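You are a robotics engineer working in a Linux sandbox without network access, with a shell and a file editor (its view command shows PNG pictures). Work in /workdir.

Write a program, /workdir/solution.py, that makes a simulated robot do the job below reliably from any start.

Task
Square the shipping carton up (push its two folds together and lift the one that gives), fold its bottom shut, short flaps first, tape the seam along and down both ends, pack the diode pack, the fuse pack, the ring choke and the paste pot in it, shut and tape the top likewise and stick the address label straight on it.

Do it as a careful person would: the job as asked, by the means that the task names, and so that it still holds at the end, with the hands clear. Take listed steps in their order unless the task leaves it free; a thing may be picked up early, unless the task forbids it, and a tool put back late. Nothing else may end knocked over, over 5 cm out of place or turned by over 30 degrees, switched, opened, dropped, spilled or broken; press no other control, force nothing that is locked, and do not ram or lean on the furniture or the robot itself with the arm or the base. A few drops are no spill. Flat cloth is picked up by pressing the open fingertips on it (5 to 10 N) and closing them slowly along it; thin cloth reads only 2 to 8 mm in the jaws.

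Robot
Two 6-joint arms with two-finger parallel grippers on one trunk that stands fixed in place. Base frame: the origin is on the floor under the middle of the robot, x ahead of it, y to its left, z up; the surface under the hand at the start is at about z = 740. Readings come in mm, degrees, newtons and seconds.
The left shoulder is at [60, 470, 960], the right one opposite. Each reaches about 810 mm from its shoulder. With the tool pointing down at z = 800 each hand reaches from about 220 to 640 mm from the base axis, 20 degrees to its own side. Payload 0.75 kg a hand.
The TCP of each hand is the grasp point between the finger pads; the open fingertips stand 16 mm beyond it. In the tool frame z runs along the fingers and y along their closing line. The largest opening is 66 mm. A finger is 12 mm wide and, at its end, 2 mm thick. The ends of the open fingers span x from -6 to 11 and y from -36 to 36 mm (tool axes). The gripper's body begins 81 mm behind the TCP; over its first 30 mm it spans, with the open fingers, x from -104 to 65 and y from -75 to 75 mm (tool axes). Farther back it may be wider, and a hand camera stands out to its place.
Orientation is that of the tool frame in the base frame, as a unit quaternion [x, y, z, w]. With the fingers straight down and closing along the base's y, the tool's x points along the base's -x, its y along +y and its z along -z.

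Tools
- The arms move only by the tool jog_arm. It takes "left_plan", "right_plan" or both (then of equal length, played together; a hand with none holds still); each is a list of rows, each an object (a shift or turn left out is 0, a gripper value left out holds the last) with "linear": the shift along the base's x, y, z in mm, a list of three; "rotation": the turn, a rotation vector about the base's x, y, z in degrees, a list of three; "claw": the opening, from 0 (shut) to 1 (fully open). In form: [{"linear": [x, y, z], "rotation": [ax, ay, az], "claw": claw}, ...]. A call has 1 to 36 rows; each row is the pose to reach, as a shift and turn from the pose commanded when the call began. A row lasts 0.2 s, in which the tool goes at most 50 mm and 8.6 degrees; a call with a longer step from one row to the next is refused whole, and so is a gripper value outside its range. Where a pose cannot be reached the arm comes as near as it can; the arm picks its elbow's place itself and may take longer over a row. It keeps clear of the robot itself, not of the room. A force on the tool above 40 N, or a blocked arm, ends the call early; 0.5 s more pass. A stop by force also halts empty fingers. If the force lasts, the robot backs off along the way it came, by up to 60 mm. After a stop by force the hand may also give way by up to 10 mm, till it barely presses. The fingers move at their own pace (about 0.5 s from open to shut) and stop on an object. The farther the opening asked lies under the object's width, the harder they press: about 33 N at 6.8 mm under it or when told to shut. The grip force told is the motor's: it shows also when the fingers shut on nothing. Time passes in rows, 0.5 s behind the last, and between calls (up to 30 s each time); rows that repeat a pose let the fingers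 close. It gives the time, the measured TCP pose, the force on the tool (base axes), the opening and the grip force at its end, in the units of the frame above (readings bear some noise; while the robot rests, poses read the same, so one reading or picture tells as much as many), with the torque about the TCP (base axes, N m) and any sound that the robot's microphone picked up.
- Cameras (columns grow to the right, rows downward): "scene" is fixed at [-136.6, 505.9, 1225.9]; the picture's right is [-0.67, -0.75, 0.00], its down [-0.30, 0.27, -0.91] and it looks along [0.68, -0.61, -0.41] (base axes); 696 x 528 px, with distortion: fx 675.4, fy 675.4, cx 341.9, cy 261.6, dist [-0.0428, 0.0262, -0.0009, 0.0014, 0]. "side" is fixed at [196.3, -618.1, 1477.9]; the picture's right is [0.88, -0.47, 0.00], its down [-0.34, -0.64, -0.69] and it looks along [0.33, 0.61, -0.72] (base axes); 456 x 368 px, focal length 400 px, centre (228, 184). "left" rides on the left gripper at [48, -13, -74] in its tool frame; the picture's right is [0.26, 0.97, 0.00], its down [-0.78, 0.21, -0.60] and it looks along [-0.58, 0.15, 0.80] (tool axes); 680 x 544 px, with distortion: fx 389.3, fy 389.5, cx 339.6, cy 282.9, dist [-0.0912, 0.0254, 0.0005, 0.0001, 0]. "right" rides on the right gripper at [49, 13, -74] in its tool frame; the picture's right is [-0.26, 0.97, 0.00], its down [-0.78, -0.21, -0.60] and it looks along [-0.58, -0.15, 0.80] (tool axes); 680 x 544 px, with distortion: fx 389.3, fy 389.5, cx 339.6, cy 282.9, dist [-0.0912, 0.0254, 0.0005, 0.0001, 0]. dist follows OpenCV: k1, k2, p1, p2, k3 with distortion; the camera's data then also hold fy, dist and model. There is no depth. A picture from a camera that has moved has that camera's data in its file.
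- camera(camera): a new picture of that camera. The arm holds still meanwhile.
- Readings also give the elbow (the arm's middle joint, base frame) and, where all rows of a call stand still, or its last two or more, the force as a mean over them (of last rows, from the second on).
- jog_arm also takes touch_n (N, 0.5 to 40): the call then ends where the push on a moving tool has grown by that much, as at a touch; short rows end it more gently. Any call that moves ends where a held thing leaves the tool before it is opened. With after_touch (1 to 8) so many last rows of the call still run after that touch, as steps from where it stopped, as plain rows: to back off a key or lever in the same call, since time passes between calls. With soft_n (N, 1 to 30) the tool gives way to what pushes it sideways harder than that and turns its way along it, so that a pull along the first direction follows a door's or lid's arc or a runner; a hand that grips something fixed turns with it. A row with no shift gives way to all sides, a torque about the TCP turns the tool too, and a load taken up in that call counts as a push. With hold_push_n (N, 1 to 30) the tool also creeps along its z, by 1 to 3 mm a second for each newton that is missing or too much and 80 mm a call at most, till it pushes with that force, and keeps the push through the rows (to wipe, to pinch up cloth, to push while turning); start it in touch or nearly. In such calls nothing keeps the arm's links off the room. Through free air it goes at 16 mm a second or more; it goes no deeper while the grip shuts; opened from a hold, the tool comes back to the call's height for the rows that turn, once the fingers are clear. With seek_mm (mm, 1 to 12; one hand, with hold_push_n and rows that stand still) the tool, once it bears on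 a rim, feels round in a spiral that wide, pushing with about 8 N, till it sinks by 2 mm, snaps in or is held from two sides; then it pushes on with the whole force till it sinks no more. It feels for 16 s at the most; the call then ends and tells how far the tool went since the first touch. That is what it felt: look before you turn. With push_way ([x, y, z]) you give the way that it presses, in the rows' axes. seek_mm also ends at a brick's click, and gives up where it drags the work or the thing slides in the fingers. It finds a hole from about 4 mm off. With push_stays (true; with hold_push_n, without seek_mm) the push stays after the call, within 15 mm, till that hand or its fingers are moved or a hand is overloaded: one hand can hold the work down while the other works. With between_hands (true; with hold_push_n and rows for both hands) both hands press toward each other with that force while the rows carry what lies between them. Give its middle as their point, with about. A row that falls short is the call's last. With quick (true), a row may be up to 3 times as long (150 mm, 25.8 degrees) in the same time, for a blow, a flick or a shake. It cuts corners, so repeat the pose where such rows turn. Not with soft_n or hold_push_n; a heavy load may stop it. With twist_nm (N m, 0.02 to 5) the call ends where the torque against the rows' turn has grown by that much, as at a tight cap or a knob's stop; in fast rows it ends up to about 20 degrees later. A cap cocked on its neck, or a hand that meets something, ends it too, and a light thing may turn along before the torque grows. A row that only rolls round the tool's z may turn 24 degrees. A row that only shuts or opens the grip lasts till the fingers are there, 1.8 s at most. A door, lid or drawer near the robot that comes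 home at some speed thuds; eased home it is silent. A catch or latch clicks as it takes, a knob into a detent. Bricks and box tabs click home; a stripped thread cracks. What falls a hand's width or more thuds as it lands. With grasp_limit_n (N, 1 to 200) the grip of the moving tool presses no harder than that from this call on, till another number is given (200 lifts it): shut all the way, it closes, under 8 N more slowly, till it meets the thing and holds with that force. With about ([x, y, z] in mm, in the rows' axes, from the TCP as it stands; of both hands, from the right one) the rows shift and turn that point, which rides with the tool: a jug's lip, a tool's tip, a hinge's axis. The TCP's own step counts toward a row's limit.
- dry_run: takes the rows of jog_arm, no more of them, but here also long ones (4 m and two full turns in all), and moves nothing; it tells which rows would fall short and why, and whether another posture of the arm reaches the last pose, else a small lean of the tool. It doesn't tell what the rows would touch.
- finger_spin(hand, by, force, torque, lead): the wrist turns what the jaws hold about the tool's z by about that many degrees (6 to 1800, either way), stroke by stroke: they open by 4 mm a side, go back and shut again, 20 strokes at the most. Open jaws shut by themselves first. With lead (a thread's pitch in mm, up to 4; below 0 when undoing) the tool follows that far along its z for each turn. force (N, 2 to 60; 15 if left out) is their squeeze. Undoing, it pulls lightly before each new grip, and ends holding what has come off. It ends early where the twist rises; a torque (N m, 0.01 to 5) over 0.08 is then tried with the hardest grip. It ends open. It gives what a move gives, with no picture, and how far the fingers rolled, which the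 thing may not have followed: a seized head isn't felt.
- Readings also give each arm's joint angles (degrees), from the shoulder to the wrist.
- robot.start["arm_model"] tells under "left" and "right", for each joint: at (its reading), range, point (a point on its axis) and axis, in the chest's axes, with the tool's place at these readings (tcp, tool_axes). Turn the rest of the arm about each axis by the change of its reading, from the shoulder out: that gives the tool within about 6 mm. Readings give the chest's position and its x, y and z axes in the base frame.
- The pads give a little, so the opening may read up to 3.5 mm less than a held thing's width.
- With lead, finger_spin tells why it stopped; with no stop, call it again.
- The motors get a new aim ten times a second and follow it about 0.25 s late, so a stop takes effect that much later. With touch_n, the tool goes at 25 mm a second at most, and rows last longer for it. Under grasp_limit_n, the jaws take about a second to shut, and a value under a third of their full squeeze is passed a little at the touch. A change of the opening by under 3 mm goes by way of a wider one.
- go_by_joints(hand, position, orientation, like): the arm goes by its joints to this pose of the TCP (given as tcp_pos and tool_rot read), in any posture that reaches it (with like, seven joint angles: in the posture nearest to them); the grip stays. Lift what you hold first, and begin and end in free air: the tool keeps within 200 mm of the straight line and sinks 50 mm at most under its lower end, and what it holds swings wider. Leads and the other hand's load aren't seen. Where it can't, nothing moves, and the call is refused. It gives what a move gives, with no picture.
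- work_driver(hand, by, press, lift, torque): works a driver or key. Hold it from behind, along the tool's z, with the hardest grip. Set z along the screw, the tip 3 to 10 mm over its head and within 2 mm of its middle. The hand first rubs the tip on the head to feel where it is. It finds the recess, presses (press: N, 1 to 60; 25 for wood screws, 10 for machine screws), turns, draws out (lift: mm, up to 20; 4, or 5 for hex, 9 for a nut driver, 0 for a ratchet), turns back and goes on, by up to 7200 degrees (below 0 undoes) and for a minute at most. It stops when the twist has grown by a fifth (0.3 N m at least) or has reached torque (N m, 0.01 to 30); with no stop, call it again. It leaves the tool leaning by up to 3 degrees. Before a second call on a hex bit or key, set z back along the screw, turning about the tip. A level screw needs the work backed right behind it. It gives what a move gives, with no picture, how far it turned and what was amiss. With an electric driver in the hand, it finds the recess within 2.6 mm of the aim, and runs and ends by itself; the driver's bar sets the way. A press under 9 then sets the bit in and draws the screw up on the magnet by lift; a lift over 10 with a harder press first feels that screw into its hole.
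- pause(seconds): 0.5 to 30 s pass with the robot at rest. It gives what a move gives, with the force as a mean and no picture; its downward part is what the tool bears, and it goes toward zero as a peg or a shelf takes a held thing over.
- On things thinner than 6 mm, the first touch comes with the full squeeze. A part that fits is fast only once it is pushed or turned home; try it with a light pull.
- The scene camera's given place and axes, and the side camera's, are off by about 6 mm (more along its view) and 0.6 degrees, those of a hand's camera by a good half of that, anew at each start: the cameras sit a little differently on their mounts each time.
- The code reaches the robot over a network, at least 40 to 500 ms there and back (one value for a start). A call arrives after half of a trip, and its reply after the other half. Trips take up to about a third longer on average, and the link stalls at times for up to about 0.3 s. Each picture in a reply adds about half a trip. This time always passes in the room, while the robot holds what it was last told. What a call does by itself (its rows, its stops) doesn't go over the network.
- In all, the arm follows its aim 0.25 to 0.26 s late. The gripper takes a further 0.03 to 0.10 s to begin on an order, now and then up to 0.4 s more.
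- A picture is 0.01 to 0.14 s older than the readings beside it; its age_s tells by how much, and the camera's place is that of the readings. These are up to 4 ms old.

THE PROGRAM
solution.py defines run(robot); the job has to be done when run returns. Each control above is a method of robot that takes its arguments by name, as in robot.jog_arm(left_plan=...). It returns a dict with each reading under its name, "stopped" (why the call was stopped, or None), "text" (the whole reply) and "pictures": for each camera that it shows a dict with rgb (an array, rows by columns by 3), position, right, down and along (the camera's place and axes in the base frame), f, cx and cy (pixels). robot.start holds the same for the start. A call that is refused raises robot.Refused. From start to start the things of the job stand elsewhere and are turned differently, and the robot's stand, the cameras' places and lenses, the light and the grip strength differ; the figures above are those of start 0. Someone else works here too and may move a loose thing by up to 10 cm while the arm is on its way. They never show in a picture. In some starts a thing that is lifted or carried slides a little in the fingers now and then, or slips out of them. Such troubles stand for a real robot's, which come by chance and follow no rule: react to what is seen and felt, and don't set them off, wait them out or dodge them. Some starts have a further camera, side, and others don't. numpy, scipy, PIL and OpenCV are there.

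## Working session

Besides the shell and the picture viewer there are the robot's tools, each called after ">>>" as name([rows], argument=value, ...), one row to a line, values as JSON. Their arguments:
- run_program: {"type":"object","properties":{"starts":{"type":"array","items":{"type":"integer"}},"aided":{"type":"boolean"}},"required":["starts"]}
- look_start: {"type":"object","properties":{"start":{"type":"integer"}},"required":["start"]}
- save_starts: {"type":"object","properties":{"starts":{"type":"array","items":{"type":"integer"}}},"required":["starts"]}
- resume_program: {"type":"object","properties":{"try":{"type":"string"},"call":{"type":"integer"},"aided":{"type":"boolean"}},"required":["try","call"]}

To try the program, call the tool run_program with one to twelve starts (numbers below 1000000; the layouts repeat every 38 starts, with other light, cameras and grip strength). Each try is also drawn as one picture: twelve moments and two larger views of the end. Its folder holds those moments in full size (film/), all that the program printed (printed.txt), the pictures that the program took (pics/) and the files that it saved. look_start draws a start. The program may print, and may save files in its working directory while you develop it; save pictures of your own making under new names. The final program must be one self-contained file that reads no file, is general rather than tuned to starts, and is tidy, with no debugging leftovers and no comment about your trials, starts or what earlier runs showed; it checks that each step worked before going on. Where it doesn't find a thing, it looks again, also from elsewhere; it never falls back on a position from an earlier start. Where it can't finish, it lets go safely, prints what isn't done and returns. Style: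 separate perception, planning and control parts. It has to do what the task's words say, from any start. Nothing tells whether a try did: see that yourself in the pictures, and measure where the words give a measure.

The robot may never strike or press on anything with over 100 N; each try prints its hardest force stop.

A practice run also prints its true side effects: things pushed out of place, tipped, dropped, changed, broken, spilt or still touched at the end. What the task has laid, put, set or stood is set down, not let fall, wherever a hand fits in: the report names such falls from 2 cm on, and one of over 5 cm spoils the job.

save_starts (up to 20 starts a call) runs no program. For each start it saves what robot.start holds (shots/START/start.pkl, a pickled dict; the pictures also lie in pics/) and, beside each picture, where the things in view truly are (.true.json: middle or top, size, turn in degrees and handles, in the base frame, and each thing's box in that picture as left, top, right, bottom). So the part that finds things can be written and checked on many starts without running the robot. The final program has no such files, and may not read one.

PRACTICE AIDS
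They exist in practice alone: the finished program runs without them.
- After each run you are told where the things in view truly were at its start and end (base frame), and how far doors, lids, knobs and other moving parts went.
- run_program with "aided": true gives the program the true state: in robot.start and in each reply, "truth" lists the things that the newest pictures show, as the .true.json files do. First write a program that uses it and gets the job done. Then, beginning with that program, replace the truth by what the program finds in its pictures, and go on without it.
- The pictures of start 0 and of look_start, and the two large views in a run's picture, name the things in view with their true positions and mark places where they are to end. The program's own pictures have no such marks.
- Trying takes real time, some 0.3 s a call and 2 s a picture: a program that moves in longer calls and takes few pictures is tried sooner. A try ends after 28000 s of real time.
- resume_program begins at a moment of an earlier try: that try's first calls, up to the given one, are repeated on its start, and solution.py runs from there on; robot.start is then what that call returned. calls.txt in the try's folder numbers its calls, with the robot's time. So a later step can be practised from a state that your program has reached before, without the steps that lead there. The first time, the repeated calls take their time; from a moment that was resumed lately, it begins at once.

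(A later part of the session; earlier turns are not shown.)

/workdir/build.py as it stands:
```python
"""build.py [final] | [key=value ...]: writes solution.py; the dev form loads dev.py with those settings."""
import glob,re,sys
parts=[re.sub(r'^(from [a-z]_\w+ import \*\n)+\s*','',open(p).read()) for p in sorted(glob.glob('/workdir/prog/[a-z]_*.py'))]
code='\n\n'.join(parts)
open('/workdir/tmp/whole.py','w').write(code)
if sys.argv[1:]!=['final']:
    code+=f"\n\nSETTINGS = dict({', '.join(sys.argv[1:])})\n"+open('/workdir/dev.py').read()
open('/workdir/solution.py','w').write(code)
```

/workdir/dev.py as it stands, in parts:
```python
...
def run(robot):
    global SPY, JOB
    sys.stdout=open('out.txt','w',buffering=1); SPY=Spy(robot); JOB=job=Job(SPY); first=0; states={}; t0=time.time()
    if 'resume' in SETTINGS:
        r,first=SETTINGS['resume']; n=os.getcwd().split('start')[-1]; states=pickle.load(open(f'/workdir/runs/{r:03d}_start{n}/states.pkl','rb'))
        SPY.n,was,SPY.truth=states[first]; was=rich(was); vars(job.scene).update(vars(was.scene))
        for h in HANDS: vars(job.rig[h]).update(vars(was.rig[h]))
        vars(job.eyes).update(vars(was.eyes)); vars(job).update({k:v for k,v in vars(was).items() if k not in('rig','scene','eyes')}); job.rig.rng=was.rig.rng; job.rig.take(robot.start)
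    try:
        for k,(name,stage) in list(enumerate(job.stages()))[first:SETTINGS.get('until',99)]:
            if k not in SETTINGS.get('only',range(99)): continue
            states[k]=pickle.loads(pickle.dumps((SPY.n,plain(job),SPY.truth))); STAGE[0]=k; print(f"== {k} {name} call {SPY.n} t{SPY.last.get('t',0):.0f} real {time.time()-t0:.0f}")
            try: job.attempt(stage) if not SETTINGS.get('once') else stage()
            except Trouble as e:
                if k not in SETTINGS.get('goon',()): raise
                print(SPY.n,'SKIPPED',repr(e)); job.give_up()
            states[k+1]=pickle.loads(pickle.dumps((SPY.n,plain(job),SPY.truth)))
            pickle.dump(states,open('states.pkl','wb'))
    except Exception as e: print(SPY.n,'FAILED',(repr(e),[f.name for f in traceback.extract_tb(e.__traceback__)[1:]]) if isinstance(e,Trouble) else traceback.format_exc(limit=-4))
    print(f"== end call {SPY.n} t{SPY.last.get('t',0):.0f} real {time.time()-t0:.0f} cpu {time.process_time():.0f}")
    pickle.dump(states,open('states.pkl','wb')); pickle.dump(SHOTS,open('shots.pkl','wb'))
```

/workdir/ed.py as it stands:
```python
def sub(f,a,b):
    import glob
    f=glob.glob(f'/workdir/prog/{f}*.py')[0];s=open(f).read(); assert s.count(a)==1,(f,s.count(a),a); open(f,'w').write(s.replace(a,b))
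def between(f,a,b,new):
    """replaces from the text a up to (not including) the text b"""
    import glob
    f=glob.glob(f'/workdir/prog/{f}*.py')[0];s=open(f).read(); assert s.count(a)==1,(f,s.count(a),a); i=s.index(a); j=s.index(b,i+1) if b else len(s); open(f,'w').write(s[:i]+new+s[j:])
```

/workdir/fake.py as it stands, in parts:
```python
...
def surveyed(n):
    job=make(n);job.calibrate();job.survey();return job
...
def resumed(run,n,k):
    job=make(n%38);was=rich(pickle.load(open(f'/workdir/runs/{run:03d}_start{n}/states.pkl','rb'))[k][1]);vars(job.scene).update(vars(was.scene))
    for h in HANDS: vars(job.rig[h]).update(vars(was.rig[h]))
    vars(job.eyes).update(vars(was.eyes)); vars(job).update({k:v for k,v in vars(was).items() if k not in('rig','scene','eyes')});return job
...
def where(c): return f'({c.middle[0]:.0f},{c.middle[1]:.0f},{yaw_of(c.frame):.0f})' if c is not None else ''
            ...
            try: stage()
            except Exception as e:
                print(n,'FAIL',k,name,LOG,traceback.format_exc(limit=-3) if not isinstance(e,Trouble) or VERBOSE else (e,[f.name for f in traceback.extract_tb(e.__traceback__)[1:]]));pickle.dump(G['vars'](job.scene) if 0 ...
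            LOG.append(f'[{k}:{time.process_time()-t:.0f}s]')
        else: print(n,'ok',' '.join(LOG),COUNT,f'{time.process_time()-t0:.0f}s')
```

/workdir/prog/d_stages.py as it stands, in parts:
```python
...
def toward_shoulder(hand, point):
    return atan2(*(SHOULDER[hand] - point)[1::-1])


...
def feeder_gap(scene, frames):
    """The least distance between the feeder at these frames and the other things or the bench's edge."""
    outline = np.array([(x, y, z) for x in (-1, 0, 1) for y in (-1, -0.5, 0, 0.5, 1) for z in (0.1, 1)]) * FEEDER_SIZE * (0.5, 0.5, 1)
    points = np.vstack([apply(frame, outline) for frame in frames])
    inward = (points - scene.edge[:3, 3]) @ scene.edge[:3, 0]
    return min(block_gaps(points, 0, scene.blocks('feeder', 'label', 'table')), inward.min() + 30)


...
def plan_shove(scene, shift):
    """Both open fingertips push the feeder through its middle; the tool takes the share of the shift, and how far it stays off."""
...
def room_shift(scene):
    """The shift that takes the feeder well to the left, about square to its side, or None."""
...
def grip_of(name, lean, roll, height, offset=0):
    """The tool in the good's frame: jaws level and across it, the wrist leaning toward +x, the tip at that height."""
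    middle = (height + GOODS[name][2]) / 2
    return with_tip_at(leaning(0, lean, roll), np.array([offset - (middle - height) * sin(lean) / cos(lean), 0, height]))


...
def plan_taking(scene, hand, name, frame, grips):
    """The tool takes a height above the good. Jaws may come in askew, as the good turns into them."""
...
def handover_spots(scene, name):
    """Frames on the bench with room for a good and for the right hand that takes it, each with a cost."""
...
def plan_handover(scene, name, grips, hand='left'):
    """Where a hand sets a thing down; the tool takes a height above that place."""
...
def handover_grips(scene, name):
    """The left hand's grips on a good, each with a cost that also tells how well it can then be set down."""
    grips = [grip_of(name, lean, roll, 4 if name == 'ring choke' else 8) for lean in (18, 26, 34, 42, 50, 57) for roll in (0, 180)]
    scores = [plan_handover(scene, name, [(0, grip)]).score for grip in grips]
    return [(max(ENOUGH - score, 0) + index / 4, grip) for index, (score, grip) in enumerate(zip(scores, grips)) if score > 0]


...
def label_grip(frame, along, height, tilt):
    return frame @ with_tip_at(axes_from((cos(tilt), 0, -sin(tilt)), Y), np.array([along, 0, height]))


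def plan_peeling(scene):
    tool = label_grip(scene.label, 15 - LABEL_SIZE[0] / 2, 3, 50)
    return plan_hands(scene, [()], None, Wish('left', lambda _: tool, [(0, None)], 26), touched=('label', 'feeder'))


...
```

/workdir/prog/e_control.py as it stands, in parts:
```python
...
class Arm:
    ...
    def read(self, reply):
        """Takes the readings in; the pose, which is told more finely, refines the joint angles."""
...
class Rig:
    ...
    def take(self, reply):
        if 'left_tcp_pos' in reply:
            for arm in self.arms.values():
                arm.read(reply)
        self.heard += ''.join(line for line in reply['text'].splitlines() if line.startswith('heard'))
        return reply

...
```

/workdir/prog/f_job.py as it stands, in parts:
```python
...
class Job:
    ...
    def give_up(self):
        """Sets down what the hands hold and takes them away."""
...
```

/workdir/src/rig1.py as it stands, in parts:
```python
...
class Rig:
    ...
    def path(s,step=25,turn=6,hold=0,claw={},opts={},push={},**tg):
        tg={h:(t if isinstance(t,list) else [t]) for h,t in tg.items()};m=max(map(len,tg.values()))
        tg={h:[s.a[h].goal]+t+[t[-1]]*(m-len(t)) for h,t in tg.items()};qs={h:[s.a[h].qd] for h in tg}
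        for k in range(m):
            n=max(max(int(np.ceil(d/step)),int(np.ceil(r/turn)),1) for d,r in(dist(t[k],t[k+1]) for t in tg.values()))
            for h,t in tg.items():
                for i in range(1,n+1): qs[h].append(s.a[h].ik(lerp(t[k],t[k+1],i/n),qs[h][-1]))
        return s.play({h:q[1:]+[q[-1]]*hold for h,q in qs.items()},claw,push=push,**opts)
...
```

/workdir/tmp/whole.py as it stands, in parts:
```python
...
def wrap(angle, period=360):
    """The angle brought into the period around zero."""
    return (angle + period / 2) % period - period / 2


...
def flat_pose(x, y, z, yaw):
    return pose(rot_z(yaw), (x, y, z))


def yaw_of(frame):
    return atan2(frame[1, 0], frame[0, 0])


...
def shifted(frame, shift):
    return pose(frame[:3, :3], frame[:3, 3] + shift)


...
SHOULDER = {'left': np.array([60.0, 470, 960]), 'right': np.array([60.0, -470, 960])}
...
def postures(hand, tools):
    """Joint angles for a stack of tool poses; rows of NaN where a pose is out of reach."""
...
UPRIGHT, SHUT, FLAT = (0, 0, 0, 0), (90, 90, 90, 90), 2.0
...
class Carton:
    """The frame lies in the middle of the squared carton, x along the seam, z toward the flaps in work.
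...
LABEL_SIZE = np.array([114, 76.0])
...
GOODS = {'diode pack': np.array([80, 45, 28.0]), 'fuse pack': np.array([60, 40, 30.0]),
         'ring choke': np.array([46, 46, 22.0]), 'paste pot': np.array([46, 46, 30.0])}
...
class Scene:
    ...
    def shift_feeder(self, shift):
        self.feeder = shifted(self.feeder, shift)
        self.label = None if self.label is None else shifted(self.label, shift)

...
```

```bash
cd /workdir && python - <<'E'
s=open('dev.py').read()
s=s.replace("""    except Exception as e: print(SPY.n,'FAILED',(repr(e),[f.name for f in traceback.extract_tb(e.__traceback__)[1:]]) if isinstance(e,Trouble) else traceback.format_exc(limit=-4))
""","""    except Exception as e:
        print(SPY.n,'FAILED',(repr(e),[f.name for f in traceback.extract_tb(e.__traceback__)[1:]]) if isinstance(e,Trouble) else traceback.format_exc(limit=-4))
        try: job.give_up()
        except Exception as e: print(SPY.n,'give_up FAILED',traceback.format_exc(limit=-2))
""")
open('dev.py','w').write(s)
E
python build.py final; export nobuild=1; (timeout 560 python fake.py 22 5 6 11 > tmp/fk1.txt 2>&1 &) ; timeout 560 python fake.py 24 13 27 0 > tmp/fk2.txt 2>&1; sleep 20; cat tmp/fk1.txt tmp/fk2.txt | sed -E 's/\[[0-9]+:[0-9]s\] ?//g'
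```

```text
22 ok shove[-12. 132.] drag(462,-186,-90) draw(392,-156,-90) [5:14s] draw(408,-146,0) carry(408,-146,0) carry(408,-146,180) [9:14s] draw(412,-232,0) draw(406,-168,-45) draw(396,-108,0) carry(394,-82,-5) carry(400,-86,-5) shove[  3. -66.] shove[  3. -66.] {'calls': 529, 'rows': 5239, 'pics': 112} 77s
5 FAIL 11 packing the fuse pack ['', '', 'shove[-52. 130.]', '', 'drag(474,-174,-90)', '', '', 'draw(418,-108,-90)', '', '', 'draw(458,-156,-10)', '', '', 'carry(458,-156,-10)', 'carry(458,-156,170)', '', 'draw(460,-232,-10)', ''] (Trouble('the fuse pack is out of reach'), ['pack', 'fetch_good', 'take'])
6 ok shove[-61. 120.] drag(462,-186,-90) [3:11s] draw(392,-156,-90) [5:11s] draw(408,-146,0) carry(408,-146,0) carry(408,-146,180) [9:11s] draw(412,-232,0) draw(406,-168,-45) draw(396,-108,0) carry(392,-70,0) carry(400,-86,0) shove[ 28. -61.] shove[ 28. -61.] {'calls': 529, 'rows': 5301, 'pics': 112} 67s
11 ok shove[-13.  71.] drag(450,-150,-90) draw(392,-156,-90) [5:14s] draw(408,-146,0) carry(408,-146,0) carry(408,-146,180) [9:20s] draw(412,-232,0) draw(406,-168,-45) draw(396,-108,0) carry(392,-70,0) shove[ 10. -71.] {'calls': 500, 'rows': 4949, 'pics': 107} 72s
24 FAIL 17 sticking the label on ['', '', 'shove[-107.  132.]', '', 'drag(438,-174,-95)', '[3:19s]', '', 'draw(392,-156,-90)', '[5:17s]', '', 'draw(406,-144,0)', '', '', 'carry(406,-144,0)', 'carry(406,-144,-180)', '[9:15s]', 'draw(460,-172,0)', '', '', '', '', 'draw(456,-132,-60)', '', 'draw(394,-108,0)', '', '', 'carry(392,-70,0)'] (Trouble('the label is out of reach'), ['stick_label', 'peel_label'])
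13 ok shove[-45. 138.] drag(474,-174,-90) [3:10s] draw(392,-156,-90) [5:13s] draw(408,-146,0) carry(408,-146,0) carry(408,-146,180) [9:16s] draw(412,-232,0) draw(406,-168,-45) [14:10s] draw(396,-108,0) carry(392,-70,0) carry(400,-86,0) shove[ 22. -69.] shove[ 22. -69.] {'calls': 530, 'rows': 5265, 'pics': 112} 76s
27 ok shove[-40.  69.] drag(450,-162,-90) [3:13s] draw(392,-156,-90) [5:13s] draw(406,-144,0) carry(406,-144,0) carry(406,-144,180) [9:14s] draw(460,-172,0) draw(456,-132,-60) draw(394,-108,0) carry(392,-70,0) shove[ 37. -70.] {'calls': 503, 'rows': 5099, 'pics': 107} 71s
0 ok drag(488,-150,-90) [3:13s] draw(392,-156,-90) [5:14s] draw(408,-146,0) carry(408,-146,0) carry(408,-146,180) [9:16s] draw(412,-232,0) draw(406,-168,-45) draw(396,-108,0) carry(392,-70,0) {'calls': 478, 'rows': 4768, 'pics': 101} 76s
```

```bash
cd /workdir && sed -n 1,215p prog/d_stages.py
```

```text
from d_planning import *


# ======================================================================================
# Planning of the steps: where the carton is to stand, and how each hand meets it
# ======================================================================================

ENOUGH = 12.0
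ROLLS = tuple(range(-180, 180, 30))
TIP = np.array([(x, y, 16.0) for x in (-2, 8) for y in (-2, 2)])
SHANK = np.array([(x, y, 0.0) for x in (-6, 11) for y in (-8, 8)])


@dataclass
class Plan:
    """For each hand a function that gives its pose, and how safe the whole is; below 0 it is not."""
    score: float
    tools: dict

    def poses(self, *sample):
        return {hand: tool(*sample) for hand, tool in self.tools.items()}

    def ways(self, samples):
        return {hand: [tool(*sample) for sample in samples] for hand, tool in self.tools.items()}


@dataclass
class Wish:
    """One hand's part in a step: its pose as tool(value, *sample), and the values to choose from."""
    hand: str
    tool: object
    options: list
    gap: float = 0
    elbow: float = FREE_ELBOW
    load: np.ndarray = field(default_factory=lambda: NO_BALLS)
    standoff: float = STANDOFF


def plan_hands(scene, samples, cartons, *wishes, touched=('carton', 'table')):
    """Chooses for one hand after the other. cartons holds the carton's state at each sample, or is None."""
    fixed = scene.only(*(name for name in touched if name != 'carton' and name not in scene.goods))
    near = [fixed + (carton.blocks() if carton else []) for carton in cartons or [None] * len(samples)]
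    plan, other = Plan(AMPLE, {}), None
    for wish in wishes:
        reach = Reach(wish.hand, scene.blocks(*touched), near, wish.gap, wish.load, wish.elbow, other)
        score, plan.tools[wish.hand] = reach.best(wish.tool, samples, wish.options, wish.standoff)
        plan.score = min(plan.score, score)
        if score < -20:
            return Plan(score, {rest.hand: functools.partial(rest.tool, rest.options[0][1]) for rest in wishes} | plan.tools)
        balls = np.vstack([finger_balls(round(wish.gap)), wish.load, body_balls(wish.hand)])
        other = [arm_balls(wish.hand, joints, balls) for joints in postures(wish.hand, plan.ways(samples)[wish.hand])]
    return plan


@functools.cache
def stances(azimuths, leans, rolls=ROLLS):
    """Tool axes to choose from, each with a cost; the first azimuth and the first lean cost nothing."""
    return [(abs(azimuth - azimuths[0]) / 20 + abs(lean - leans[0]) / 6, leaning(azimuth, lean, roll))
            for azimuth in azimuths for lean in leans for roll in rolls]


def lowest(tool):
    return apply(tool, TIP)[:, 2].min()


def uppermost(tool, gap):
    """The height of the higher fingertip."""
    return lowest(tool) + gap / 2 * abs(tool[2, 1])


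def toward_shoulder(hand, point):
    return atan2(*(SHOULDER[hand] - point)[1::-1])


def clearance(scene, cartons):
    """The least distance between the carton, in any of these states, and the other things or the bench's edge."""
    points = np.array([carton.points() for carton in cartons])
    gaps = block_gaps(points, 0, scene.blocks('carton', 'table', 'stand'))
    inward = (points - scene.edge[:3, 3]) @ scene.edge[:3, 0]
    return np.minimum(gaps, np.where(points[..., 2] < scene.table + 5, inward + 15, np.inf).min(1))


def passage(scene, way):
    """The clearance along a way; as much as is lacking at its start is forgiven until it has left there."""
    gaps = clearance(scene, way)
    return (gaps + max(ENOUGH - gaps[0], 0) * np.linspace(1.5, 0, len(way)).clip(0, 1)).min()


def slides(start, goal):
    """Ways over the bench: shifting and turning at once, shifting first, or turning first."""
    swing, shift = wrap(yaw_of(goal.frame) - yaw_of(start.frame)), goal.middle - start.middle
    even = np.linspace(0, 1, 7)
    early, late = (2 * even).clip(0, 1), (2 * even - 1).clip(0, 1)
    return [[start.moved(along * shift, around * swing) for along, around in zip(*shares)]
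            for shares in ((even, even), (early, late), (late, early))]


def best_slide(scene, start, goal):
    best = (-np.inf, None)
    for way in slides(start, goal):
        if best[0] < ENOUGH:
            best = max(best, (passage(scene, way), way), key=lambda pair: pair[0])
    return best


def best_place(carton, seeds, scores, moving=4.0):
    """Where the least of scores(carton there) is highest; any move from the present place has a cost.

    seeds are rows of x, y and yaw for the carton's middle. Returns that score and the carton there.
    """
    here = np.append(carton.middle[:2], yaw_of(carton.frame))
    best = {'value': -np.inf}

    def consider(place):
        change = place - here
        there = carton.moved(np.append(change[:2], 0), change[2]) if change.any() else carton
        cost = moving * change.any() + np.hypot(*change[:2]) / 150 + abs(change[2]) / 60
        score = ENOUGH
        for part in itertools.chain([ENOUGH], scores(there)):
            score = min(score, part)
            value = score - cost - 30 * (score < 0)
            if value <= best['value']:
                return False
        best.update(value=value, score=score, carton=there, place=place)
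        return True

    for place in [here] + [np.array(seed, float) for seed in seeds]:
        consider(place)
    for size in (1, 0.5):
        steps = size * np.vstack([np.diag((24, 24, 10)), np.diag((-24, -24, -10))])
        for _ in range(6):
            if not any(consider(best['place'] + step) for step in steps):
                break
    return best['score'], best['carton']


def grid(xs, ys, yaws):
    return list(itertools.product(xs, ys, yaws))


def plan_look(scene, hand, mount, other, point, azimuth, elevation, distance, steady):
    """A pose from which the hand's camera sees the point from about that side; if steady, at just that elevation."""
    screen = scene.carton if scene.carton and np.linalg.norm(point - scene.carton.middle) > 90 else None

    def sight(swing, rise):
        return heading(azimuth + swing) * cos(elevation + rise) + Z * sin(elevation + rise)

    def tool(value):
        swing, rise, far, roll = value
        ray = -sight(swing, rise)
        camera = axes_from(ray, np.cross(ray, heading(azimuth + swing) - Z)) @ rot_z(roll) @ rot_x(-15)
        return pose(camera, point - ray * distance * far) @ inverse(mount)

    @functools.cache
    def hidden(swing, rise):
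        line = point + np.outer(np.linspace(0, 250, 11), sight(swing, rise))
        return screen is not None and block_gaps(line, 0, screen.blocks()) < 35

    options = [(abs(swing) / 8 + abs(rise) / 4 + abs(far - 1) * 20 + abs(roll) / 40 + 8 * hidden(swing, rise), (swing, rise, far, roll))
               for swing in (-50, -25, 0, 25, 50) for rise in ((0,) if steady else (-24, -12, 0, 12)) for far in (0.8, 1, 1.3, 1.7)
               for roll in (-90, -45, 0, 45, 90, 180)]
    score, tool = Reach(hand, scene.blocks(), gap=FULL_GAP, other=[other]).best(tool, [()], options)
    return Plan(score, {hand: tool})


def plan_retreat(scene, hand, tool, gap, load, other):
    """A pose a little farther from everything, or None if the hand is clear."""
    reach = Reach(hand, scene.blocks(), gap=gap, load=load, other=[other] * 2)
    if reach.margins([[tool]])[0] > ENOUGH:
        return None
    away = unit((tool[:3, 3] - (scene.carton.middle if scene.carton else SHOULDER[OTHER[hand]])) * (1, 1, 0) + 1e-6)
    goals = [shifted(tool, 45 * unit(way)) for way in (-tool[:3, 2], Z - tool[:3, 2], Z, away + Z, away)]
    margins = reach.margins([[goal] for goal in goals]) + reach.margins([[blend(tool, goal, 0.4)] for goal in goals])
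    return goals[int(np.argmax(margins + (4, 3, 4, 0, 0)))] if margins.max() > -60 else None


# ---- Making room. The left hand can only just reach the carton, and the label feeder may stand in its way.

ROOMY = 230.0    # a feeder this far to the left hinders nothing


def feeder_gap(scene, frames):
    """The least distance between the feeder at these frames and the other things or the bench's edge."""
    outline = np.array([(x, y, z) for x in (-1, 0, 1) for y in (-1, -0.5, 0, 0.5, 1) for z in (0.1, 1)]) * FEEDER_SIZE * (0.5, 0.5, 1)
    points = np.vstack([apply(frame, outline) for frame in frames])
    inward = (points - scene.edge[:3, 3]) @ scene.edge[:3, 0]
    return min(block_gaps(points, 0, scene.blocks('feeder', 'label', 'table')), inward.min() + 30)


def pushed_side(feeder, shift):
    """The outward azimuth of the side on which to push for that shift, and how far askew the push then is."""
    back = atan2(-shift[1], -shift[0])
    askew = wrap(back - yaw_of(feeder), 90)
    return back - askew, askew


def plan_shove(scene, shift):
    """Both open fingertips push the feeder through its middle; the tool takes the share of the shift, and how far it stays off."""
    side, askew = pushed_side(scene.feeder, shift)
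    half = np.abs(heading(side) @ scene.feeder[:3, :3]) @ FEEDER_SIZE / 2
    face = flat_pose(*scene.feeder[:3, 3] - unit(shift) * half / cos(askew) + 24 * Z, side)

    def tool(stance, share, out):
        return shifted(face @ touching(stance, out * X, X, FULL_GAP), share * shift)

    options = [(cost + abs(tilt) / 8, rot_x(tilt) @ stance) for tilt in (0, -12, 12) for cost, stance in stances((0,), (40, 30, 50, 60), (0, 180))]
    there = replace(scene, feeder=shifted(scene.feeder, shift), label=None)
    return max((plan_hands(there, [(0, 15), (0.5, 0), (1, 0)], None, Wish(hand, tool, options, FULL_GAP, 54, standoff=30),
                           touched=('table', 'feeder')) for hand in HANDS), key=lambda plan: plan.score)


def next_shift(feeder, home):
    """As much of the way home as one shove can safely give."""
    shift = (home - feeder)[:3, 3] * (1, 1, 0)
    side, askew = pushed_side(feeder, shift)
```

```bash
cd /workdir && sed -n 626,692p prog/d_stages.py; sed -n 716,752p prog/d_stages.py
```

```text
def turned_goods(name, frame):
    """The frames that look alike to the hand."""
    return [frame @ flat_pose(0, 0, 0, yaw) for yaw in range(0, 360, 20 if name in ROUND else 180)]


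def plan_taking(scene, hand, name, frame, grips):
    """The tool takes a height above the good. Jaws may come in askew, as the good turns into them."""
    def tool(value, height):
        return shifted(value[0], height * Z)

    if not grips:
        return Plan(-99, {}), None
    askew = [(0, WORLD)] if name in ROUND else [(abs(yaw) / 4 + abs(tilt) / 2 + (shift > 0) * 2, pose(rot_z(yaw) @ rot_x(tilt), shift * X))
                                                for yaw in (0, -10, 10, -17, 17) for tilt in (0, -8, 8, -16, 16) for shift in (0, 12)]
    centre = pose(None, GOODS[name][2] / 2 * Z)
    options = [(cost + extra, (turned @ centre @ twist @ inverse(centre) @ grip, grip)) for cost, grip in grips
               for turned in turned_goods(name, frame) for extra, twist in askew]
    others = replace(scene, goods={other: place for other, place in scene.goods.items() if other != name})
    touched = ('table',) + ('tray',) * (scene.tray is not None)
    plan = plan_hands(others, [(0,), (50,)], None, Wish(hand, tool, options, taking_gap(name), STRETCHED_ELBOW), touched=touched)
    return plan, plan.tools[hand].args[0][1]


def taking_gap(name):
    return min(GOODS[name][1] + 20, FULL_GAP) if name in GOODS else 20


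def handover_spots(scene, name):
    """Frames on the bench with room for a good and for the right hand that takes it, each with a cost."""
    spots = [(abs(y + 90) / 100, flat_pose(x, y, scene.table, toward_shoulder('left', np.array([x, y, 0])) + swing))
             for x in (scene.edge[0, 3] + 65, 400, 460, 520) for y in (-20, -60, -100, -140, -180) for swing in (0, -25)]
    frames, blocks = np.array([frame for _, frame in spots]), scene.blocks('table', name)
    reach = Reach('right', blocks, gap=FULL_GAP)
    grip = packing_grip('ring choke')
    room = np.maximum(*(reach.margins((frames @ turned @ grip)[:, None]) for turned in (WORLD, flat_pose(0, 0, 0, 180))))
    return list(itertools.compress(spots, (room > 10) & (block_gaps(frames[:, None, :3, 3], 0, blocks) > 55)))


def plan_handover(scene, name, grips, hand='left'):
    """Where a hand sets a thing down; the tool takes a height above that place."""
    def tool(value, height):
        return shifted(value, height * Z)

    options = [(cost + extra, frame @ turned @ grip) for cost, frame in handover_spots(scene, name) for extra, grip in grips
               for turned in (WORLD, flat_pose(0, 0, 0, 180))[:1 + (hand == 'right' or name == 'label')]]
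    if not options:
        return Plan(-99, {})
    return plan_hands(scene, [(0,), (50,)], None, Wish(hand, tool, options, FULL_GAP), touched=('table',))


def handover_grips(scene, name):
    """The left hand's grips on a good, each with a cost that also tells how well it can then be set down."""
    grips = [grip_of(name, lean, roll, 4 if name == 'ring choke' else 8) for lean in (18, 26, 34, 42, 50, 57) for roll in (0, 180)]
    scores = [plan_handover(scene, name, [(0, grip)]).score for grip in grips]
    return [(max(ENOUGH - score, 0) + index / 4, grip) for index, (score, grip) in enumerate(zip(scores, grips)) if score > 0]


def packing_grip(name):
    """High on the good and toward its outer end, so that the gripper's body just passes over the long flap."""
    return grip_of(name, PACKING_LEAN, 0, 6 if name == 'ring choke' else 13, abs(SLOTS[name][1]) - 43)


def slot_of(carton, name):
    along, across = SLOTS[name]
    return carton.frame @ flat_pose(along, across, -SHORT_HINGE, -90 * np.sign(across))
        yield plan_placing(scene, carton, name).score
    yield plan_handover(replace(scene, carton=carton), 'diode pack', [(0, grip_of('diode pack', 34, roll, 8)) for roll in (0, 180)]).score


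# ---- Labelling. A label's frame has x from its free end toward its far end.

def label_grip(frame, along, height, tilt):
    return frame @ with_tip_at(axes_from((cos(tilt), 0, -sin(tilt)), Y), np.array([along, 0, height]))


def plan_peeling(scene):
    tool = label_grip(scene.label, 15 - LABEL_SIZE[0] / 2, 3, 50)
    return plan_hands(scene, [()], None, Wish('left', lambda _: tool, [(0, None)], 26), touched=('label', 'feeder'))


def label_place(carton):
    return carton.frame @ pose(None, (0, 20, OUTER[2]))


def plan_laying(scene, carton):
    """The left hand lays the label down as it hangs; the right one dabs it. Each takes its own spot."""
    place = label_place(carton)

    def right(stance, _, spot):
        return touching(stance, apply(place, spot), Z)

    samples = [((-20, 110, 40), (70, -70, 60)), ((-34, 35, 36), (70, -70, 60)), ((-42, 7, 35), (40, 0, 0)),
               ((-75, 14, 35), (40, 0, 0)), ((-110, 70, 35), (0, 0, 0))]
    return plan_hands(scene, samples, [carton] * 5, Wish('left', lambda _, station, spot: label_grip(place, *station), [(0, None)], 10, standoff=0),
                      Wish('right', right, stances((-130, -100, -70), (25, 15, 35))))


def labelling_scores(scene, carton):
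    yield clearance(scene, [carton]).min()
    yield plan_laying(scene, carton).score
```

```bash
cd /workdir && sed -n 215,262p prog/d_stages.py; cat prog/d_planning.py | sed -n 1,100p; cat > tmp/t11.py <<'E'
import sys,os;sys.path.insert(0,'/workdir');os.environ['nobuild']='1'
from fake import *
for n in range(38):
    job=surveyed(n);s=job.scene
    sh=room_shift(s);p0=plan_peeling(s).score
    f=s.feeder[:2,3].round()
    if sh is not None: s.shift_feeder(sh)
    t=label_grip(s.label, 15 - LABEL_SIZE[0] / 2, 3, 50)
    print(n,f,round(yaw_of(s.feeder)),None if sh is None else sh[:2].round(),round(p0),round(plan_peeling(s).score),postures('left',t).round(), {k[:5]:round(np.linalg.norm(v[:2,3]-SHOULDER['left'][:2])) for k,v in s.goods.items()})
E
python tmp/t11.py
```

```text
    side, askew = pushed_side(feeder, shift)
    way = -heading(side + np.clip(askew, -14, 14))
    return way * shift.dot(way) / np.ceil(shift.dot(way) / 130)


def room_shift(scene):
    """The shift that takes the feeder well to the left, about square to its side, or None."""
    def score(shift):
        return min(feeder_gap(scene, [shifted(scene.feeder, share * shift) for share in (0.25, 0.5, 0.75, 1)]) + 4, plan_shove(scene, shift).score, 8)

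    square = yaw_of(scene.feeder) + 90
    for length in np.arange(ROOMY - scene.feeder[1, 3], 40, -20):
        shift = max((length * heading(square + swing) for swing in (0, -8, 8, -16, 16)), key=score)
        if score(shift) > 0:
            return shift
    return None


def yielding_scores(scene, carton, home):
    yield clearance(replace(scene, feeder=home, label=None), [carton]).min() - 15


# ---- Squaring up. In the carton's footing the left fold lies at x = -100 and the right one at +240.

def plan_drag(scene, way, hands):
    """Fingertips that press on the flat carton and take it along; two of them stand well apart, so as to turn it."""
    def distance(hand, spot):
        return max(np.linalg.norm((apply(carton.footing(), spot) - SHOULDER[hand])[:2]) for carton in (way[0], way[-1]))

    def wish(hand, spots):
        def tool(value, carton):
            return touching(value[0], apply(carton.footing(), value[1]), Z)

        options = [(cost + max(distance(hand, spot) - 520, 0) / 25, (rot_z(toward_shoulder(hand, apply(way[0].footing(), spot))) @ stance, spot))
                   for spot in spots for cost, stance in stances((0, -30, 30), (15, 30, 42, 52), (-180, -90, 0, 90))]
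        return Wish(hand, tool, options)

    spots = np.array([(along, across, 10) for along in (-75, 0, 75, 150, 215) for across in (-80, 0, 80)], float)
    nearest = min(spots, key=lambda spot: distance('left', spot))
    wishes = {('right',): [wish('right', [spots[7]])],
              HANDS: [wish('left', [nearest]), wish('right', spots[np.linalg.norm(spots - nearest, axis=1) > 190])]}
    return plan_hands(scene, [(carton,) for carton in way[::2]], None, *wishes[hands])


def leading(stance):
    """The fingertip's corner that leads along -x, and its height above the lowest one."""
    corners_ = TIP @ stance.T
    index = np.argmin(corners_[:, 0] - 1e-3 * corners_[:, 2])
from b_models import *


# ======================================================================================
# Planning: clearances, free ways, and the choice among ways to hold the hand
# ======================================================================================

JOINT_WEIGHT = np.array([1.5, 1.5, 1.2, 0.5, 0.6, 0.3])
AMPLE = 20.0           # a margin beyond which one way is as safe as another
STANDOFF = 45.0
STRETCHED_ELBOW, FREE_ELBOW, LOADED_ELBOW = 42.0, 48.0, 62.0    # a straighter arm reads its own weight as an overload


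def block_gaps(centres, radii, blocks):
    """For each posture the least distance between its balls and the blocks."""
    least = np.full(centres.shape[:-2], np.inf)
    if centres.size == 0:
        return least
    cloud = centres.reshape(-1, 3)
    low, high = cloud.min(0) - 120, cloud.max(0) + 120
    for frame, half in blocks:
        reach = np.abs(frame[:3, :3]) @ half
        if (frame[:3, 3] - reach < high).all() and (frame[:3, 3] + reach > low).all():
            beyond = np.abs((centres - frame[:3, 3]) @ frame[:3, :3]) - half
            outside = np.maximum(beyond, 0)
            distance = np.sqrt(np.einsum('...i,...i', outside, outside))
            least = np.minimum(least, (np.where(distance > 0, distance, -5) - radii).min(-1))
    return least


def ball_gaps(centres, radii, others, other_radii):
    """For each posture the least distance between its balls and some other balls."""
    square = (centres ** 2).sum(-1)[..., None] + (others ** 2).sum(-1) - 2 * centres @ others.T
    return ((np.sqrt(np.maximum(square, 0)) - other_radii).min(-1) - radii).min(-1)


def joint_margin(joints, elbow=FREE_ELBOW):
    """How far each posture keeps from the joints' ends, the wrist's singularity and a straight elbow."""
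    low = JOINT_LOW + (0, 0, elbow - 12, 0, 6, 0)
    return np.nan_to_num(np.minimum(joints - low, JOINT_HIGH - joints).min(-1) - 5, nan=-99)


@dataclass
class Reach:
    """What a hand has to keep clear of along a row of poses.

    The whole hand clears the blocks; only its body clears those of near, which holds a list of
    blocks for each pose; other holds the other arm's balls for each pose.
    """
    hand: str
    blocks: list
    near: list = None
    gap: float = 0
    load: np.ndarray = field(default_factory=lambda: NO_BALLS)
    elbow: float = FREE_ELBOW
    other: list = None

    def margins(self, ways, steps=None):
        """The least margin, in mm or degrees, of each of several equally long rows of tool poses."""
        joints = postures(self.hand, np.array(ways))
        margin = joint_margin(joints, self.elbow).min(-1)
        margin[np.nan_to_num(np.abs(np.diff(joints, axis=1))).max((1, 2), initial=0) > 150] = -99
        chosen = np.flatnonzero(margin > -10)
        front = np.vstack([finger_balls(round(self.gap)), self.load])
        for column, step in enumerate(steps or range(joints.shape[1])):
            centres, radii = arm_balls(self.hand, joints[chosen, column], np.vstack([front, body_balls(self.hand)]))
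            gaps = block_gaps(centres, radii, self.blocks)
            if self.near:
                gaps = np.minimum(gaps, block_gaps(centres[:, len(front):], radii[len(front):], self.near[step]))
            if self.other:
                gaps = np.minimum(gaps, ball_gaps(centres, radii, *self.other[step]))
            margin[chosen] = np.minimum(margin[chosen], gaps)
            chosen = chosen[margin[chosen] > -10]
        return margin

    def best(self, tool, samples, options, standoff=0):
        """Of the options, each a cost and a value, the one whose poses tool(value, *sample) leave most margin.

        The hand comes in and leaves along its fingers by standoff. Returns the margin less the
        cost, and the function tool with that value filled in.
        """
        steps = [0, *range(len(samples)), len(samples) - 1]
        backs = np.zeros((len(steps), 1))
        backs[[0, -1]] = standoff
        kept = slice(None) if standoff else slice(1, -1)
        best, options = (-np.inf, -np.inf, None), sorted(options, key=lambda option: option[0])
        for first in range(0, len(options), 24):
            costs, values = zip(*options[first:first + 24])
            if AMPLE - costs[0] <= best[0]:
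                break
            ways = np.array([[tool(value, *sample) for sample in samples] for value in values])[:, steps]
            ways[..., :3, 3] -= backs * ways[..., :3, 2]
            margins = self.margins(ways[:, kept], steps[kept])
            scores = np.where(margins < 0, margins - 10, np.maximum(np.minimum(margins, AMPLE) - costs, margins / 10))
            pick = int(np.argmax(scores + margins / 100))
            best = max(best, (scores[pick], margins[pick], values[pick]), key=lambda found: found[:2])
        return best[0], functools.partial(tool, best[2])


def free_way(hand, start, goal, tool_balls, blocks, other, rng, berth=20.0):
0 [374. 212.] -3 None 16 16 [ 67.  12. 138. -76.  37.  40.] {'diode': 578, 'fuse ': 631, 'ring ': 512, 'paste': 569}
1 [361. 205.] -1 None 13 13 [ 71.  13. 136. -71.  40.  40.] {'diode': 561, 'fuse ': 607, 'ring ': 491, 'paste': 542}
2 [371. 181.] -9 [ 8. 48.] 15 18 [ 62.   8. 145. -88.  31.  44.] {'diode': 522, 'fuse ': 486, 'ring ': 592, 'paste': 560}
3 [387. 153.] -18 [24. 73.] 16 11 [  51.    7.  145. -111.   22.   48.] {'diode': 703, 'fuse ': 617, 'ring ': 676, 'paste': 588}
4 [353. 170.] 6 [10. 59.] 13 13 [ 71.  13. 136. -66.  43.  42.] {'diode': 563, 'fuse ': 614, 'ring ': 496, 'paste': 551}
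5 [422.  90.] 6 [-52. 130.] 20 15 [ 70.  14. 133. -66.  43.  40.] {'diode': 648, 'fuse ': 701, 'ring ': 581, 'paste': 638}
6 [382.  96.] 11 [-61. 120.] 20 13 [ 79.  15. 131. -56.  51.  44.] {'diode': 635, 'fuse ': 681, 'ring ': 565, 'paste': 614}
7 [373. 218.] -2 None 15 15 [ 68.  11. 139. -75.  37.  41.] {'diode': 577, 'fuse ': 525, 'ring ': 641, 'paste': 595}
8 [386. 238.] 2 None 20 20 [ 65.  11. 138. -74.  38.  41.] {'diode': 552, 'fuse ': 595, 'ring ': 481, 'paste': 528}
9 [382. 259.] -2 None 20 20 [ 62.   7. 145. -84.  34.  45.] {'diode': 521, 'fuse ': 612, 'ring ': 551, 'paste': 635}
10 [390. 241.] 14 None 20 20 [ 66.  16. 130. -62.  46.  40.] {'diode': 588, 'fuse ': 630, 'ring ': 517, 'paste': 562}
11 [460. 138.] -6 [-13.  71.] 20 18 [ 54.  15. 132. -83.  29.  32.] {'diode': 610, 'fuse ': 563, 'ring ': 677, 'paste': 634}
12 [367. 133.] 2 [-30.  92.] 14 13 [ 75.  11. 139. -68.  43.  44.] {'diode': 631, 'fuse ': 684, 'ring ': 565, 'paste': 622}
13 [379.  85.] 18 [-45. 138.] 20 13 [ 77.  18. 126. -53.  54.  44.] {'diode': 687, 'fuse ': 597, 'ring ': 669, 'paste': 576}
14 [380. 208.] 7 None 19 19 [ 69.  16. 129. -64.  44.  38.] {'diode': 589, 'fuse ': 633, 'ring ': 518, 'paste': 566}
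15 [360. -10.] -17 [  4. 240.] 14 14 [  61.    4.  151. -102.   27.   50.] {'diode': 692, 'fuse ': 640, 'ring ': 634, 'paste': 577}
16 [394.  50.] 0 [-50. 173.] 20 13 [ 74.  10. 140. -70.  41.  44.] {'diode': 590, 'fuse ': 658, 'ring ': 647, 'paste': 708}
17 [404. 109.] -5 [ -6. 120.] 20 20 [ 60.  10. 141. -84.  32.  41.] {'diode': 608, 'fuse ': 656, 'ring ': 539, 'paste': 591}
18 [372. 156.] 0 [-10.  73.] 15 13 [ 70.  10. 140. -73.  39.  43.] {'diode': 623, 'fuse ': 572, 'ring ': 688, 'paste': 642}
19 [384. 156.] 8 [-30.  67.] 20 13 [ 73.  14. 134. -63.  46.  42.] {'diode': 588, 'fuse ': 630, 'ring ': 517, 'paste': 562}
20 [394. 150.] 0 [-22.  77.] 20 15 [ 68.  11. 139. -74.  38.  42.] {'diode': 671, 'fuse ': 576, 'ring ': 665, 'paste': 570}
21 [387. 196.] 14 None 20 20 [ 69.  21. 120. -57.  50.  36.] {'diode': 671, 'fuse ': 590, 'ring ': 638, 'paste': 553}
22 [377.  97.] -11 [-12. 132.] 18 14 [ 64.   6. 147. -90.  31.  46.] {'diode': 631, 'fuse ': 684, 'ring ': 565, 'paste': 622}
23 [427. 132.] -5 [-19.  96.] 20 20 [ 59.  11. 139. -84.  31.  39.] {'diode': 596, 'fuse ': 687, 'ring ': 627, 'paste': 712}
24 [387.  60.] 23 [-107.  132.] 20 -18 [ 86.  23. 117. -43.  63.  47.] {'diode': 683, 'fuse ': 599, 'ring ': 652, 'paste': 566}
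25 [378. 148.] -3 [-18.  79.] 17 13 [ 69.   9. 142. -77.  37.  44.] {'diode': 587, 'fuse ': 531, 'ring ': 649, 'paste': 599}
26 [392. 235.] -12 None 16 16 [ 57.   7. 146. -97.  27.  46.] {'diode': 618, 'fuse ': 530, 'ring ': 595, 'paste': 505}
27 [357. 150.] 14 [-40.  69.] 13 13 [ 80.  16. 130. -54.  53.  45.] {'diode': 607, 'fuse ': 657, 'ring ': 539, 'paste': 593}
28 [403.  98.] -6 [-23. 130.] 20 19 [ 64.   9. 143. -83.  33.  43.] {'diode': 587, 'fuse ': 556, 'ring ': 658, 'paste': 631}
29 [386. 138.] -25 [14. 91.] 12 5 [  46.    5.  150. -132.   18.   60.] {'diode': 608, 'fuse ': 656, 'ring ': 539, 'paste': 591}
30 [367. 120.] -24 [ 30. 106.] 15 7 [  48.    5.  149. -127.   19.   57.] {'diode': 543, 'fuse ': 635, 'ring ': 570, 'paste': 657}
31 [344. 200.] 0 None 13 13 [ 75.  13. 135. -67.  42.  41.] {'diode': 505, 'fuse ': 593, 'ring ': 543, 'paste': 622}
32 [390. 127.] 1 [-30.  99.] 20 13 [ 70.  11. 139. -71.  40.  42.] {'diode': 631, 'fuse ': 684, 'ring ': 565, 'paste': 622}
33 [387. 209.] 25 None 20 20 [ 69.  25. 114. -50.  57.  38.] {'diode': 588, 'fuse ': 630, 'ring ': 517, 'paste': 562}
34 [390. 224.] 29 None 20 20 [ 67.  25. 113. -49.  58.  39.] {'diode': 656, 'fuse ': 577, 'ring ': 622, 'paste': 538}
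35 [362. 149.] 22 [-6. 60.] 16 14 [ 74.  22. 119. -50.  56.  41.] {'diode': 626, 'fuse ': 661, 'ring ': 553, 'paste': 591}
36 [344. 150.] 0 [-22.  77.] 13 13 [ 78.   9. 142. -68.  43.  46.] {'diode': 563, 'fuse ': 614, 'ring ': 496, 'paste': 551}
37 [344. 150.] 0 [-22.  77.] 13 13 [ 78.   9. 142. -68.  43.  46.] {'diode': 563, 'fuse ': 614, 'ring ': 496, 'paste': 551}
```

```bash
cd /workdir && python - <<'E'
from ed import *
sub('d_s',"""        return min(feeder_gap(scene, [shifted(scene.feeder, share * shift) for share in (0.25, 0.5, 0.75, 1)]) + 4, plan_shove(scene, shift).score, 8)
""","""        there = replace(scene)
        there.shift_feeder(shift)
        return min(feeder_gap(scene, [shifted(scene.feeder, share * shift) for share in (0.25, 0.5, 0.75, 1)]) + 4,
                   plan_shove(scene, shift).score, plan_peeling(there).score, 8)
""")
E
python build.py final; cat > tmp/t12.py <<'E'
import sys,os;sys.path.insert(0,'/workdir');os.environ['nobuild']='1'
from fake import *
import glob
for n in map(int,sys.argv[1:]):
    real=[r for r in (68,70) if glob.glob(f'/workdir/runs/{r:03d}_start{n}')]
    job=resumed(real[0],n,2) if real else surveyed(n);s=job.scene
    sh=room_shift(s)
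    if sh is not None: s.shift_feeder(sh)
    s.carton=Carton(flat_pose(440,-220,s.table+45,0),up=UPRIGHT,down=SHUT)
    out=[]
    for name in GOODS:
        p,g=plan_taking(s,'left',name,s.goods[name],handover_grips(s,name))
        q=postures('left',p.tools['left'](0)) if p.tools else np.zeros(6)
        out.append(f"{name[:4]} {np.linalg.norm(s.goods[name][:2,3]-SHOULDER['left'][:2]):.0f} s{p.score:.0f} q3 {q[2]:.0f}")
        s.take(name)
    print(n,'real' if real else '    ',None if sh is None else sh[:2].round(),round(plan_peeling(s).score),' | '.join(out),flush=True)
E
(python tmp/t12.py $(seq 0 18) > tmp/o1.txt 2>&1 &); python tmp/t12.py $(seq 19 37) > tmp/o2.txt 2>&1; sleep 8; cat tmp/o1.txt tmp/o2.txt
```

```text
0      None 16 diod 578 s12 q3 61 | fuse 631 s5 q3 51 | ring 512 s20 q3 80 | past 569 s20 q3 77
1 real None 14 diod 561 s12 q3 66 | fuse 608 s8 q3 53 | ring 490 s20 q3 89 | past 541 s20 q3 85
2      [ 8. 48.] 18 diod 522 s12 q3 81 | fuse 486 s10 q3 97 | ring 592 s19 q3 78 | past 560 s20 q3 80
3 real [23. 72.] 12 diod 701 s0 q3 50 | fuse 614 s11 q3 64 | ring 672 s1 q3 41 | past 583 s20 q3 79
4      [10. 59.] 13 diod 563 s11 q3 66 | fuse 614 s8 q3 53 | ring 496 s20 q3 77 | past 551 s20 q3 80
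5 real None 20 diod 651 s-99 q3 0 | fuse 704 s-99 q3 0 | ring 582 s-99 q3 0 | past 640 s-99 q3 0
6 real [-62. 125.] 11 diod 641 s1 q3 50 | fuse 687 s-11 q3 37 | ring 570 s20 q3 77 | past 619 s15 q3 68
7      None 15 diod 577 s11 q3 64 | fuse 525 s11 q3 88 | ring 641 s11 q3 59 | past 595 s19 q3 76
8 real None 19 diod 551 s12 q3 69 | fuse 596 s10 q3 53 | ring 479 s20 q3 92 | past 528 s20 q3 85
9      None 20 diod 521 s12 q3 91 | fuse 612 s11 q3 58 | ring 551 s20 q3 80 | past 635 s14 q3 70
10 real None 20 diod 594 s8 q3 53 | fuse 635 s2 q3 47 | ring 521 s20 q3 85 | past 566 s20 q3 73
11 real [-12.  68.] 17 diod 611 s9 q3 63 | fuse 564 s10 q3 74 | ring 677 s1 q3 53 | past 634 s12 q3 61
12 real [-30.  93.] 12 diod 632 s2 q3 50 | fuse 685 s-10 q3 39 | ring 564 s20 q3 79 | past 621 s15 q3 67
13 real [-45. 135.] 12 diod 682 s1 q3 56 | fuse 591 s11 q3 67 | ring 662 s5 q3 48 | past 570 s20 q3 76
14      None 19 diod 589 s10 q3 56 | fuse 633 s2 q3 50 | ring 518 s20 q3 88 | past 566 s19 q3 71
15 real [  5. 236.] 12 diod 687 s0 q3 45 | fuse 635 s3 q3 52 | ring 629 s14 q3 71 | past 571 s20 q3 76
16      [-50. 173.] 13 diod 590 s12 q3 60 | fuse 658 s1 q3 65 | ring 647 s9 q3 56 | past 708 s-18 q3 29
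17 real [-24. 115.] 20 diod 613 s5 q3 53 | fuse 661 s0 q3 46 | ring 544 s20 q3 83 | past 595 s19 q3 75
18      [-10.  73.] 13 diod 623 s7 q3 59 | fuse 572 s11 q3 73 | ring 688 s0 q3 47 | past 642 s11 q3 58
19 real [-31.  70.] 11 diod 588 s9 q3 55 | fuse 630 s3 q3 51 | ring 516 s20 q3 87 | past 562 s20 q3 79
20 real [-22.  76.] 8 diod 671 s4 q3 49 | fuse 573 s13 q3 72 | ring 663 s4 q3 47 | past 567 s20 q3 78
21      None 20 diod 671 s1 q3 53 | fuse 590 s10 q3 64 | ring 638 s11 q3 60 | past 553 s20 q3 79
22 real [-13. 128.] 14 diod 631 s3 q3 50 | fuse 686 s-10 q3 42 | ring 565 s20 q3 79 | past 622 s15 q3 67
23 real [-19. 101.] 20 diod 600 s11 q3 63 | fuse 692 s1 q3 55 | ring 630 s13 q3 64 | past 714 s-28 q3 19
24 real [-70. 156.] 11 diod 680 s1 q3 55 | fuse 596 s11 q3 62 | ring 648 s12 q3 67 | past 561 s20 q3 80
25      [-18.  79.] 13 diod 587 s11 q3 61 | fuse 531 s10 q3 87 | ring 649 s9 q3 55 | past 599 s19 q3 75
26      None 16 diod 618 s11 q3 55 | fuse 530 s7 q3 84 | ring 595 s19 q3 76 | past 505 s20 q3 80
27      [-40.  69.] 13 diod 607 s6 q3 49 | fuse 657 s0 q3 48 | ring 539 s20 q3 86 | past 593 s19 q3 77
28      [-23. 130.] 19 diod 587 s11 q3 65 | fuse 556 s11 q3 74 | ring 658 s6 q3 50 | past 631 s13 q3 63
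29      [14. 91.] 5 diod 608 s6 q3 55 | fuse 656 s0 q3 51 | ring 539 s13 q3 60 | past 591 s19 q3 75
30 real [ 29. 106.] 7 diod 543 s11 q3 86 | fuse 637 s8 q3 58 | ring 571 s19 q3 77 | past 656 s11 q3 63
31      None 13 diod 505 s12 q3 94 | fuse 593 s10 q3 71 | ring 543 s20 q3 84 | past 622 s15 q3 66
32      [-30.  99.] 13 diod 631 s3 q3 50 | fuse 684 s-10 q3 42 | ring 565 s20 q3 79 | past 622 s15 q3 66
33      None 20 diod 588 s9 q3 55 | fuse 630 s2 q3 51 | ring 517 s20 q3 88 | past 562 s20 q3 73
34      None 20 diod 656 s4 q3 48 | fuse 577 s11 q3 69 | ring 622 s15 q3 67 | past 538 s20 q3 84
35      [-6. 60.] 14 diod 626 s1 q3 50 | fuse 661 s0 q3 40 | ring 553 s20 q3 82 | past 591 s20 q3 77
36      [-22.  77.] 13 diod 563 s11 q3 66 | fuse 614 s8 q3 53 | ring 496 s20 q3 90 | past 551 s20 q3 83
37      [-22.  77.] 13 diod 563 s11 q3 66 | fuse 614 s8 q3 53 | ring 496 s20 q3 90 | past 551 s20 q3 83
```

```bash
cd /workdir && cat > tmp/t13.py <<'E'
import sys,os;sys.path.insert(0,'/workdir');os.environ['nobuild']='1'
from fake import *
def show(tag,s,name):
    print(tag,name,where(s.carton),'edge',s.edge[0,3].round(),'good',s.goods[name][:2,3].round(),round(wrap(yaw_of(s.goods[name])-toward_shoulder('left',s.goods[name][:3,3]),180)),'feeder',s.feeder[:2,3].round(), len(handover_spots(s,name)))
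    row=[]
    for lean in (26,34,42,50,57,64):
        for roll in (0,180):
            g=grip_of(name,lean,roll,8);h=plan_handover(s,name,[(0,g)]);p,_=plan_taking(s,'left',name,s.goods[name],[(0,g)])
            q=postures('left',p.tools['left'](0));qh=postures('left',h.tools['left'](0)) if h.tools else q*0
            row.append(f"  {lean}/{roll}: h{h.score:.0f}(q3 {qh[2]:.0f} q5 {qh[4]:.0f}) t{p.score:.0f}(q3 {q[2]:.0f} q5 {q[4]:.0f})")
    print('\n'.join(a+b for a,b in zip(row[::2],row[1::2])))
j=resumed(70,12,11);show('12',j.scene,'fuse pack')
j=resumed(70,23,13);show('23',j.scene,'paste pot')
j=resumed(68,5,2);s=j.scene;s.carton=Carton(flat_pose(460,-232,s.table+45,-10),up=UPRIGHT,down=SHUT);print(room_shift(s),s.tray[:2,3],yaw_of(s.tray),yaw_of(s.feeder));s.take('diode pack');show('5',s,'fuse pack')
E
python tmp/t13.py
```

```text
12 fuse pack (398,-232,2) edge 278.0 good [606.  57.] -53 feeder [345. 220.] 8
  26/0: h19(q3 84 q5 31) t-12(q3 40 q5 48)  26/180: h18(q3 85 q5 30) t-10(q3 37 q5 51)
  34/0: h15(q3 80 q5 27) t-11(q3 42 q5 43)  34/180: h14(q3 82 q5 26) t-11(q3 39 q5 48)
  42/0: h14(q3 72 q5 26) t0(q3 45 q5 45)  42/180: h14(q3 74 q5 25) t0(q3 43 q5 45)
  50/0: h13(q3 98 q5 26) t-10(q3 51 q5 40)  50/180: h3(q3 78 q5 24) t-14(q3 44 q5 49)
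  57/0: h8(q3 79 q5 28) t-11(q3 53 q5 42)  57/180: h-20(q3 86 q5 17) t-24(q3 23 q5 63)
  64/0: h-16(q3 80 q5 34) t-20(q3 40 q5 50)  64/180: h-20(q3 106 q5 39) t-20(q3 35 q5 54)
23 paste pot (444,-232,-7) edge 278.0 good [695. 144.] 21 feeder [419. 221.] 4
  26/0: h18(q3 75 q5 30) t-109(q3 nan q5 nan)  26/180: h11(q3 60 q5 41) t-109(q3 nan q5 nan)
  34/0: h13(q3 67 q5 32) t-27(q3 20 q5 49)  34/180: h13(q3 69 q5 31) t-19(q3 28 q5 44)
  42/0: h13(q3 74 q5 25) t-10(q3 42 q5 28)  42/180: h-19(q3 75 q5 25) t-13(q3 38 q5 35)
  50/0: h13(q3 78 q5 24) t-11(q3 46 q5 26)  50/180: h-20(q3 94 q5 12) t-14(q3 47 q5 26)
  57/0: h10(q3 80 q5 28) t-11(q3 50 q5 22)  57/180: h-20(q3 105 q5 29) t-20(q3 58 q5 1)
  64/0: h-13(q3 81 q5 35) t-23(q3 52 q5 23)  64/180: h-20(q3 106 q5 39) t-21(q3 52 q5 24)
None [614.2 150.4] -86.0 5.999999999999999
5 fuse pack (460,-232,-10) edge 728.0 good [657.  97.] -55 feeder [420.  90.] 0
  26/0: h-99(q3 0 q5 0) t-18(q3 30 q5 49)  26/180: h-99(q3 0 q5 0) t-14(q3 33 q5 47)
  34/0: h-99(q3 0 q5 0) t-12(q3 38 q5 39)  34/180: h-99(q3 0 q5 0) t-12(q3 40 q5 41)
  42/0: h-99(q3 0 q5 0) t-11(q3 40 q5 41)  42/180: h-99(q3 0 q5 0) t-12(q3 42 q5 40)
  50/0: h-99(q3 0 q5 0) t-12(q3 47 q5 37)  50/180: h-99(q3 0 q5 0) t-14(q3 47 q5 37)
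  57/0: h-99(q3 0 q5 0) t-14(q3 46 q5 39)  57/180: h-99(q3 0 q5 0) t-20(q3 31 q5 51)
  64/0: h-99(q3 0 q5 0) t-20(q3 44 q5 39)  64/180: h-99(q3 0 q5 0) t-20(q3 36 q5 48)
```

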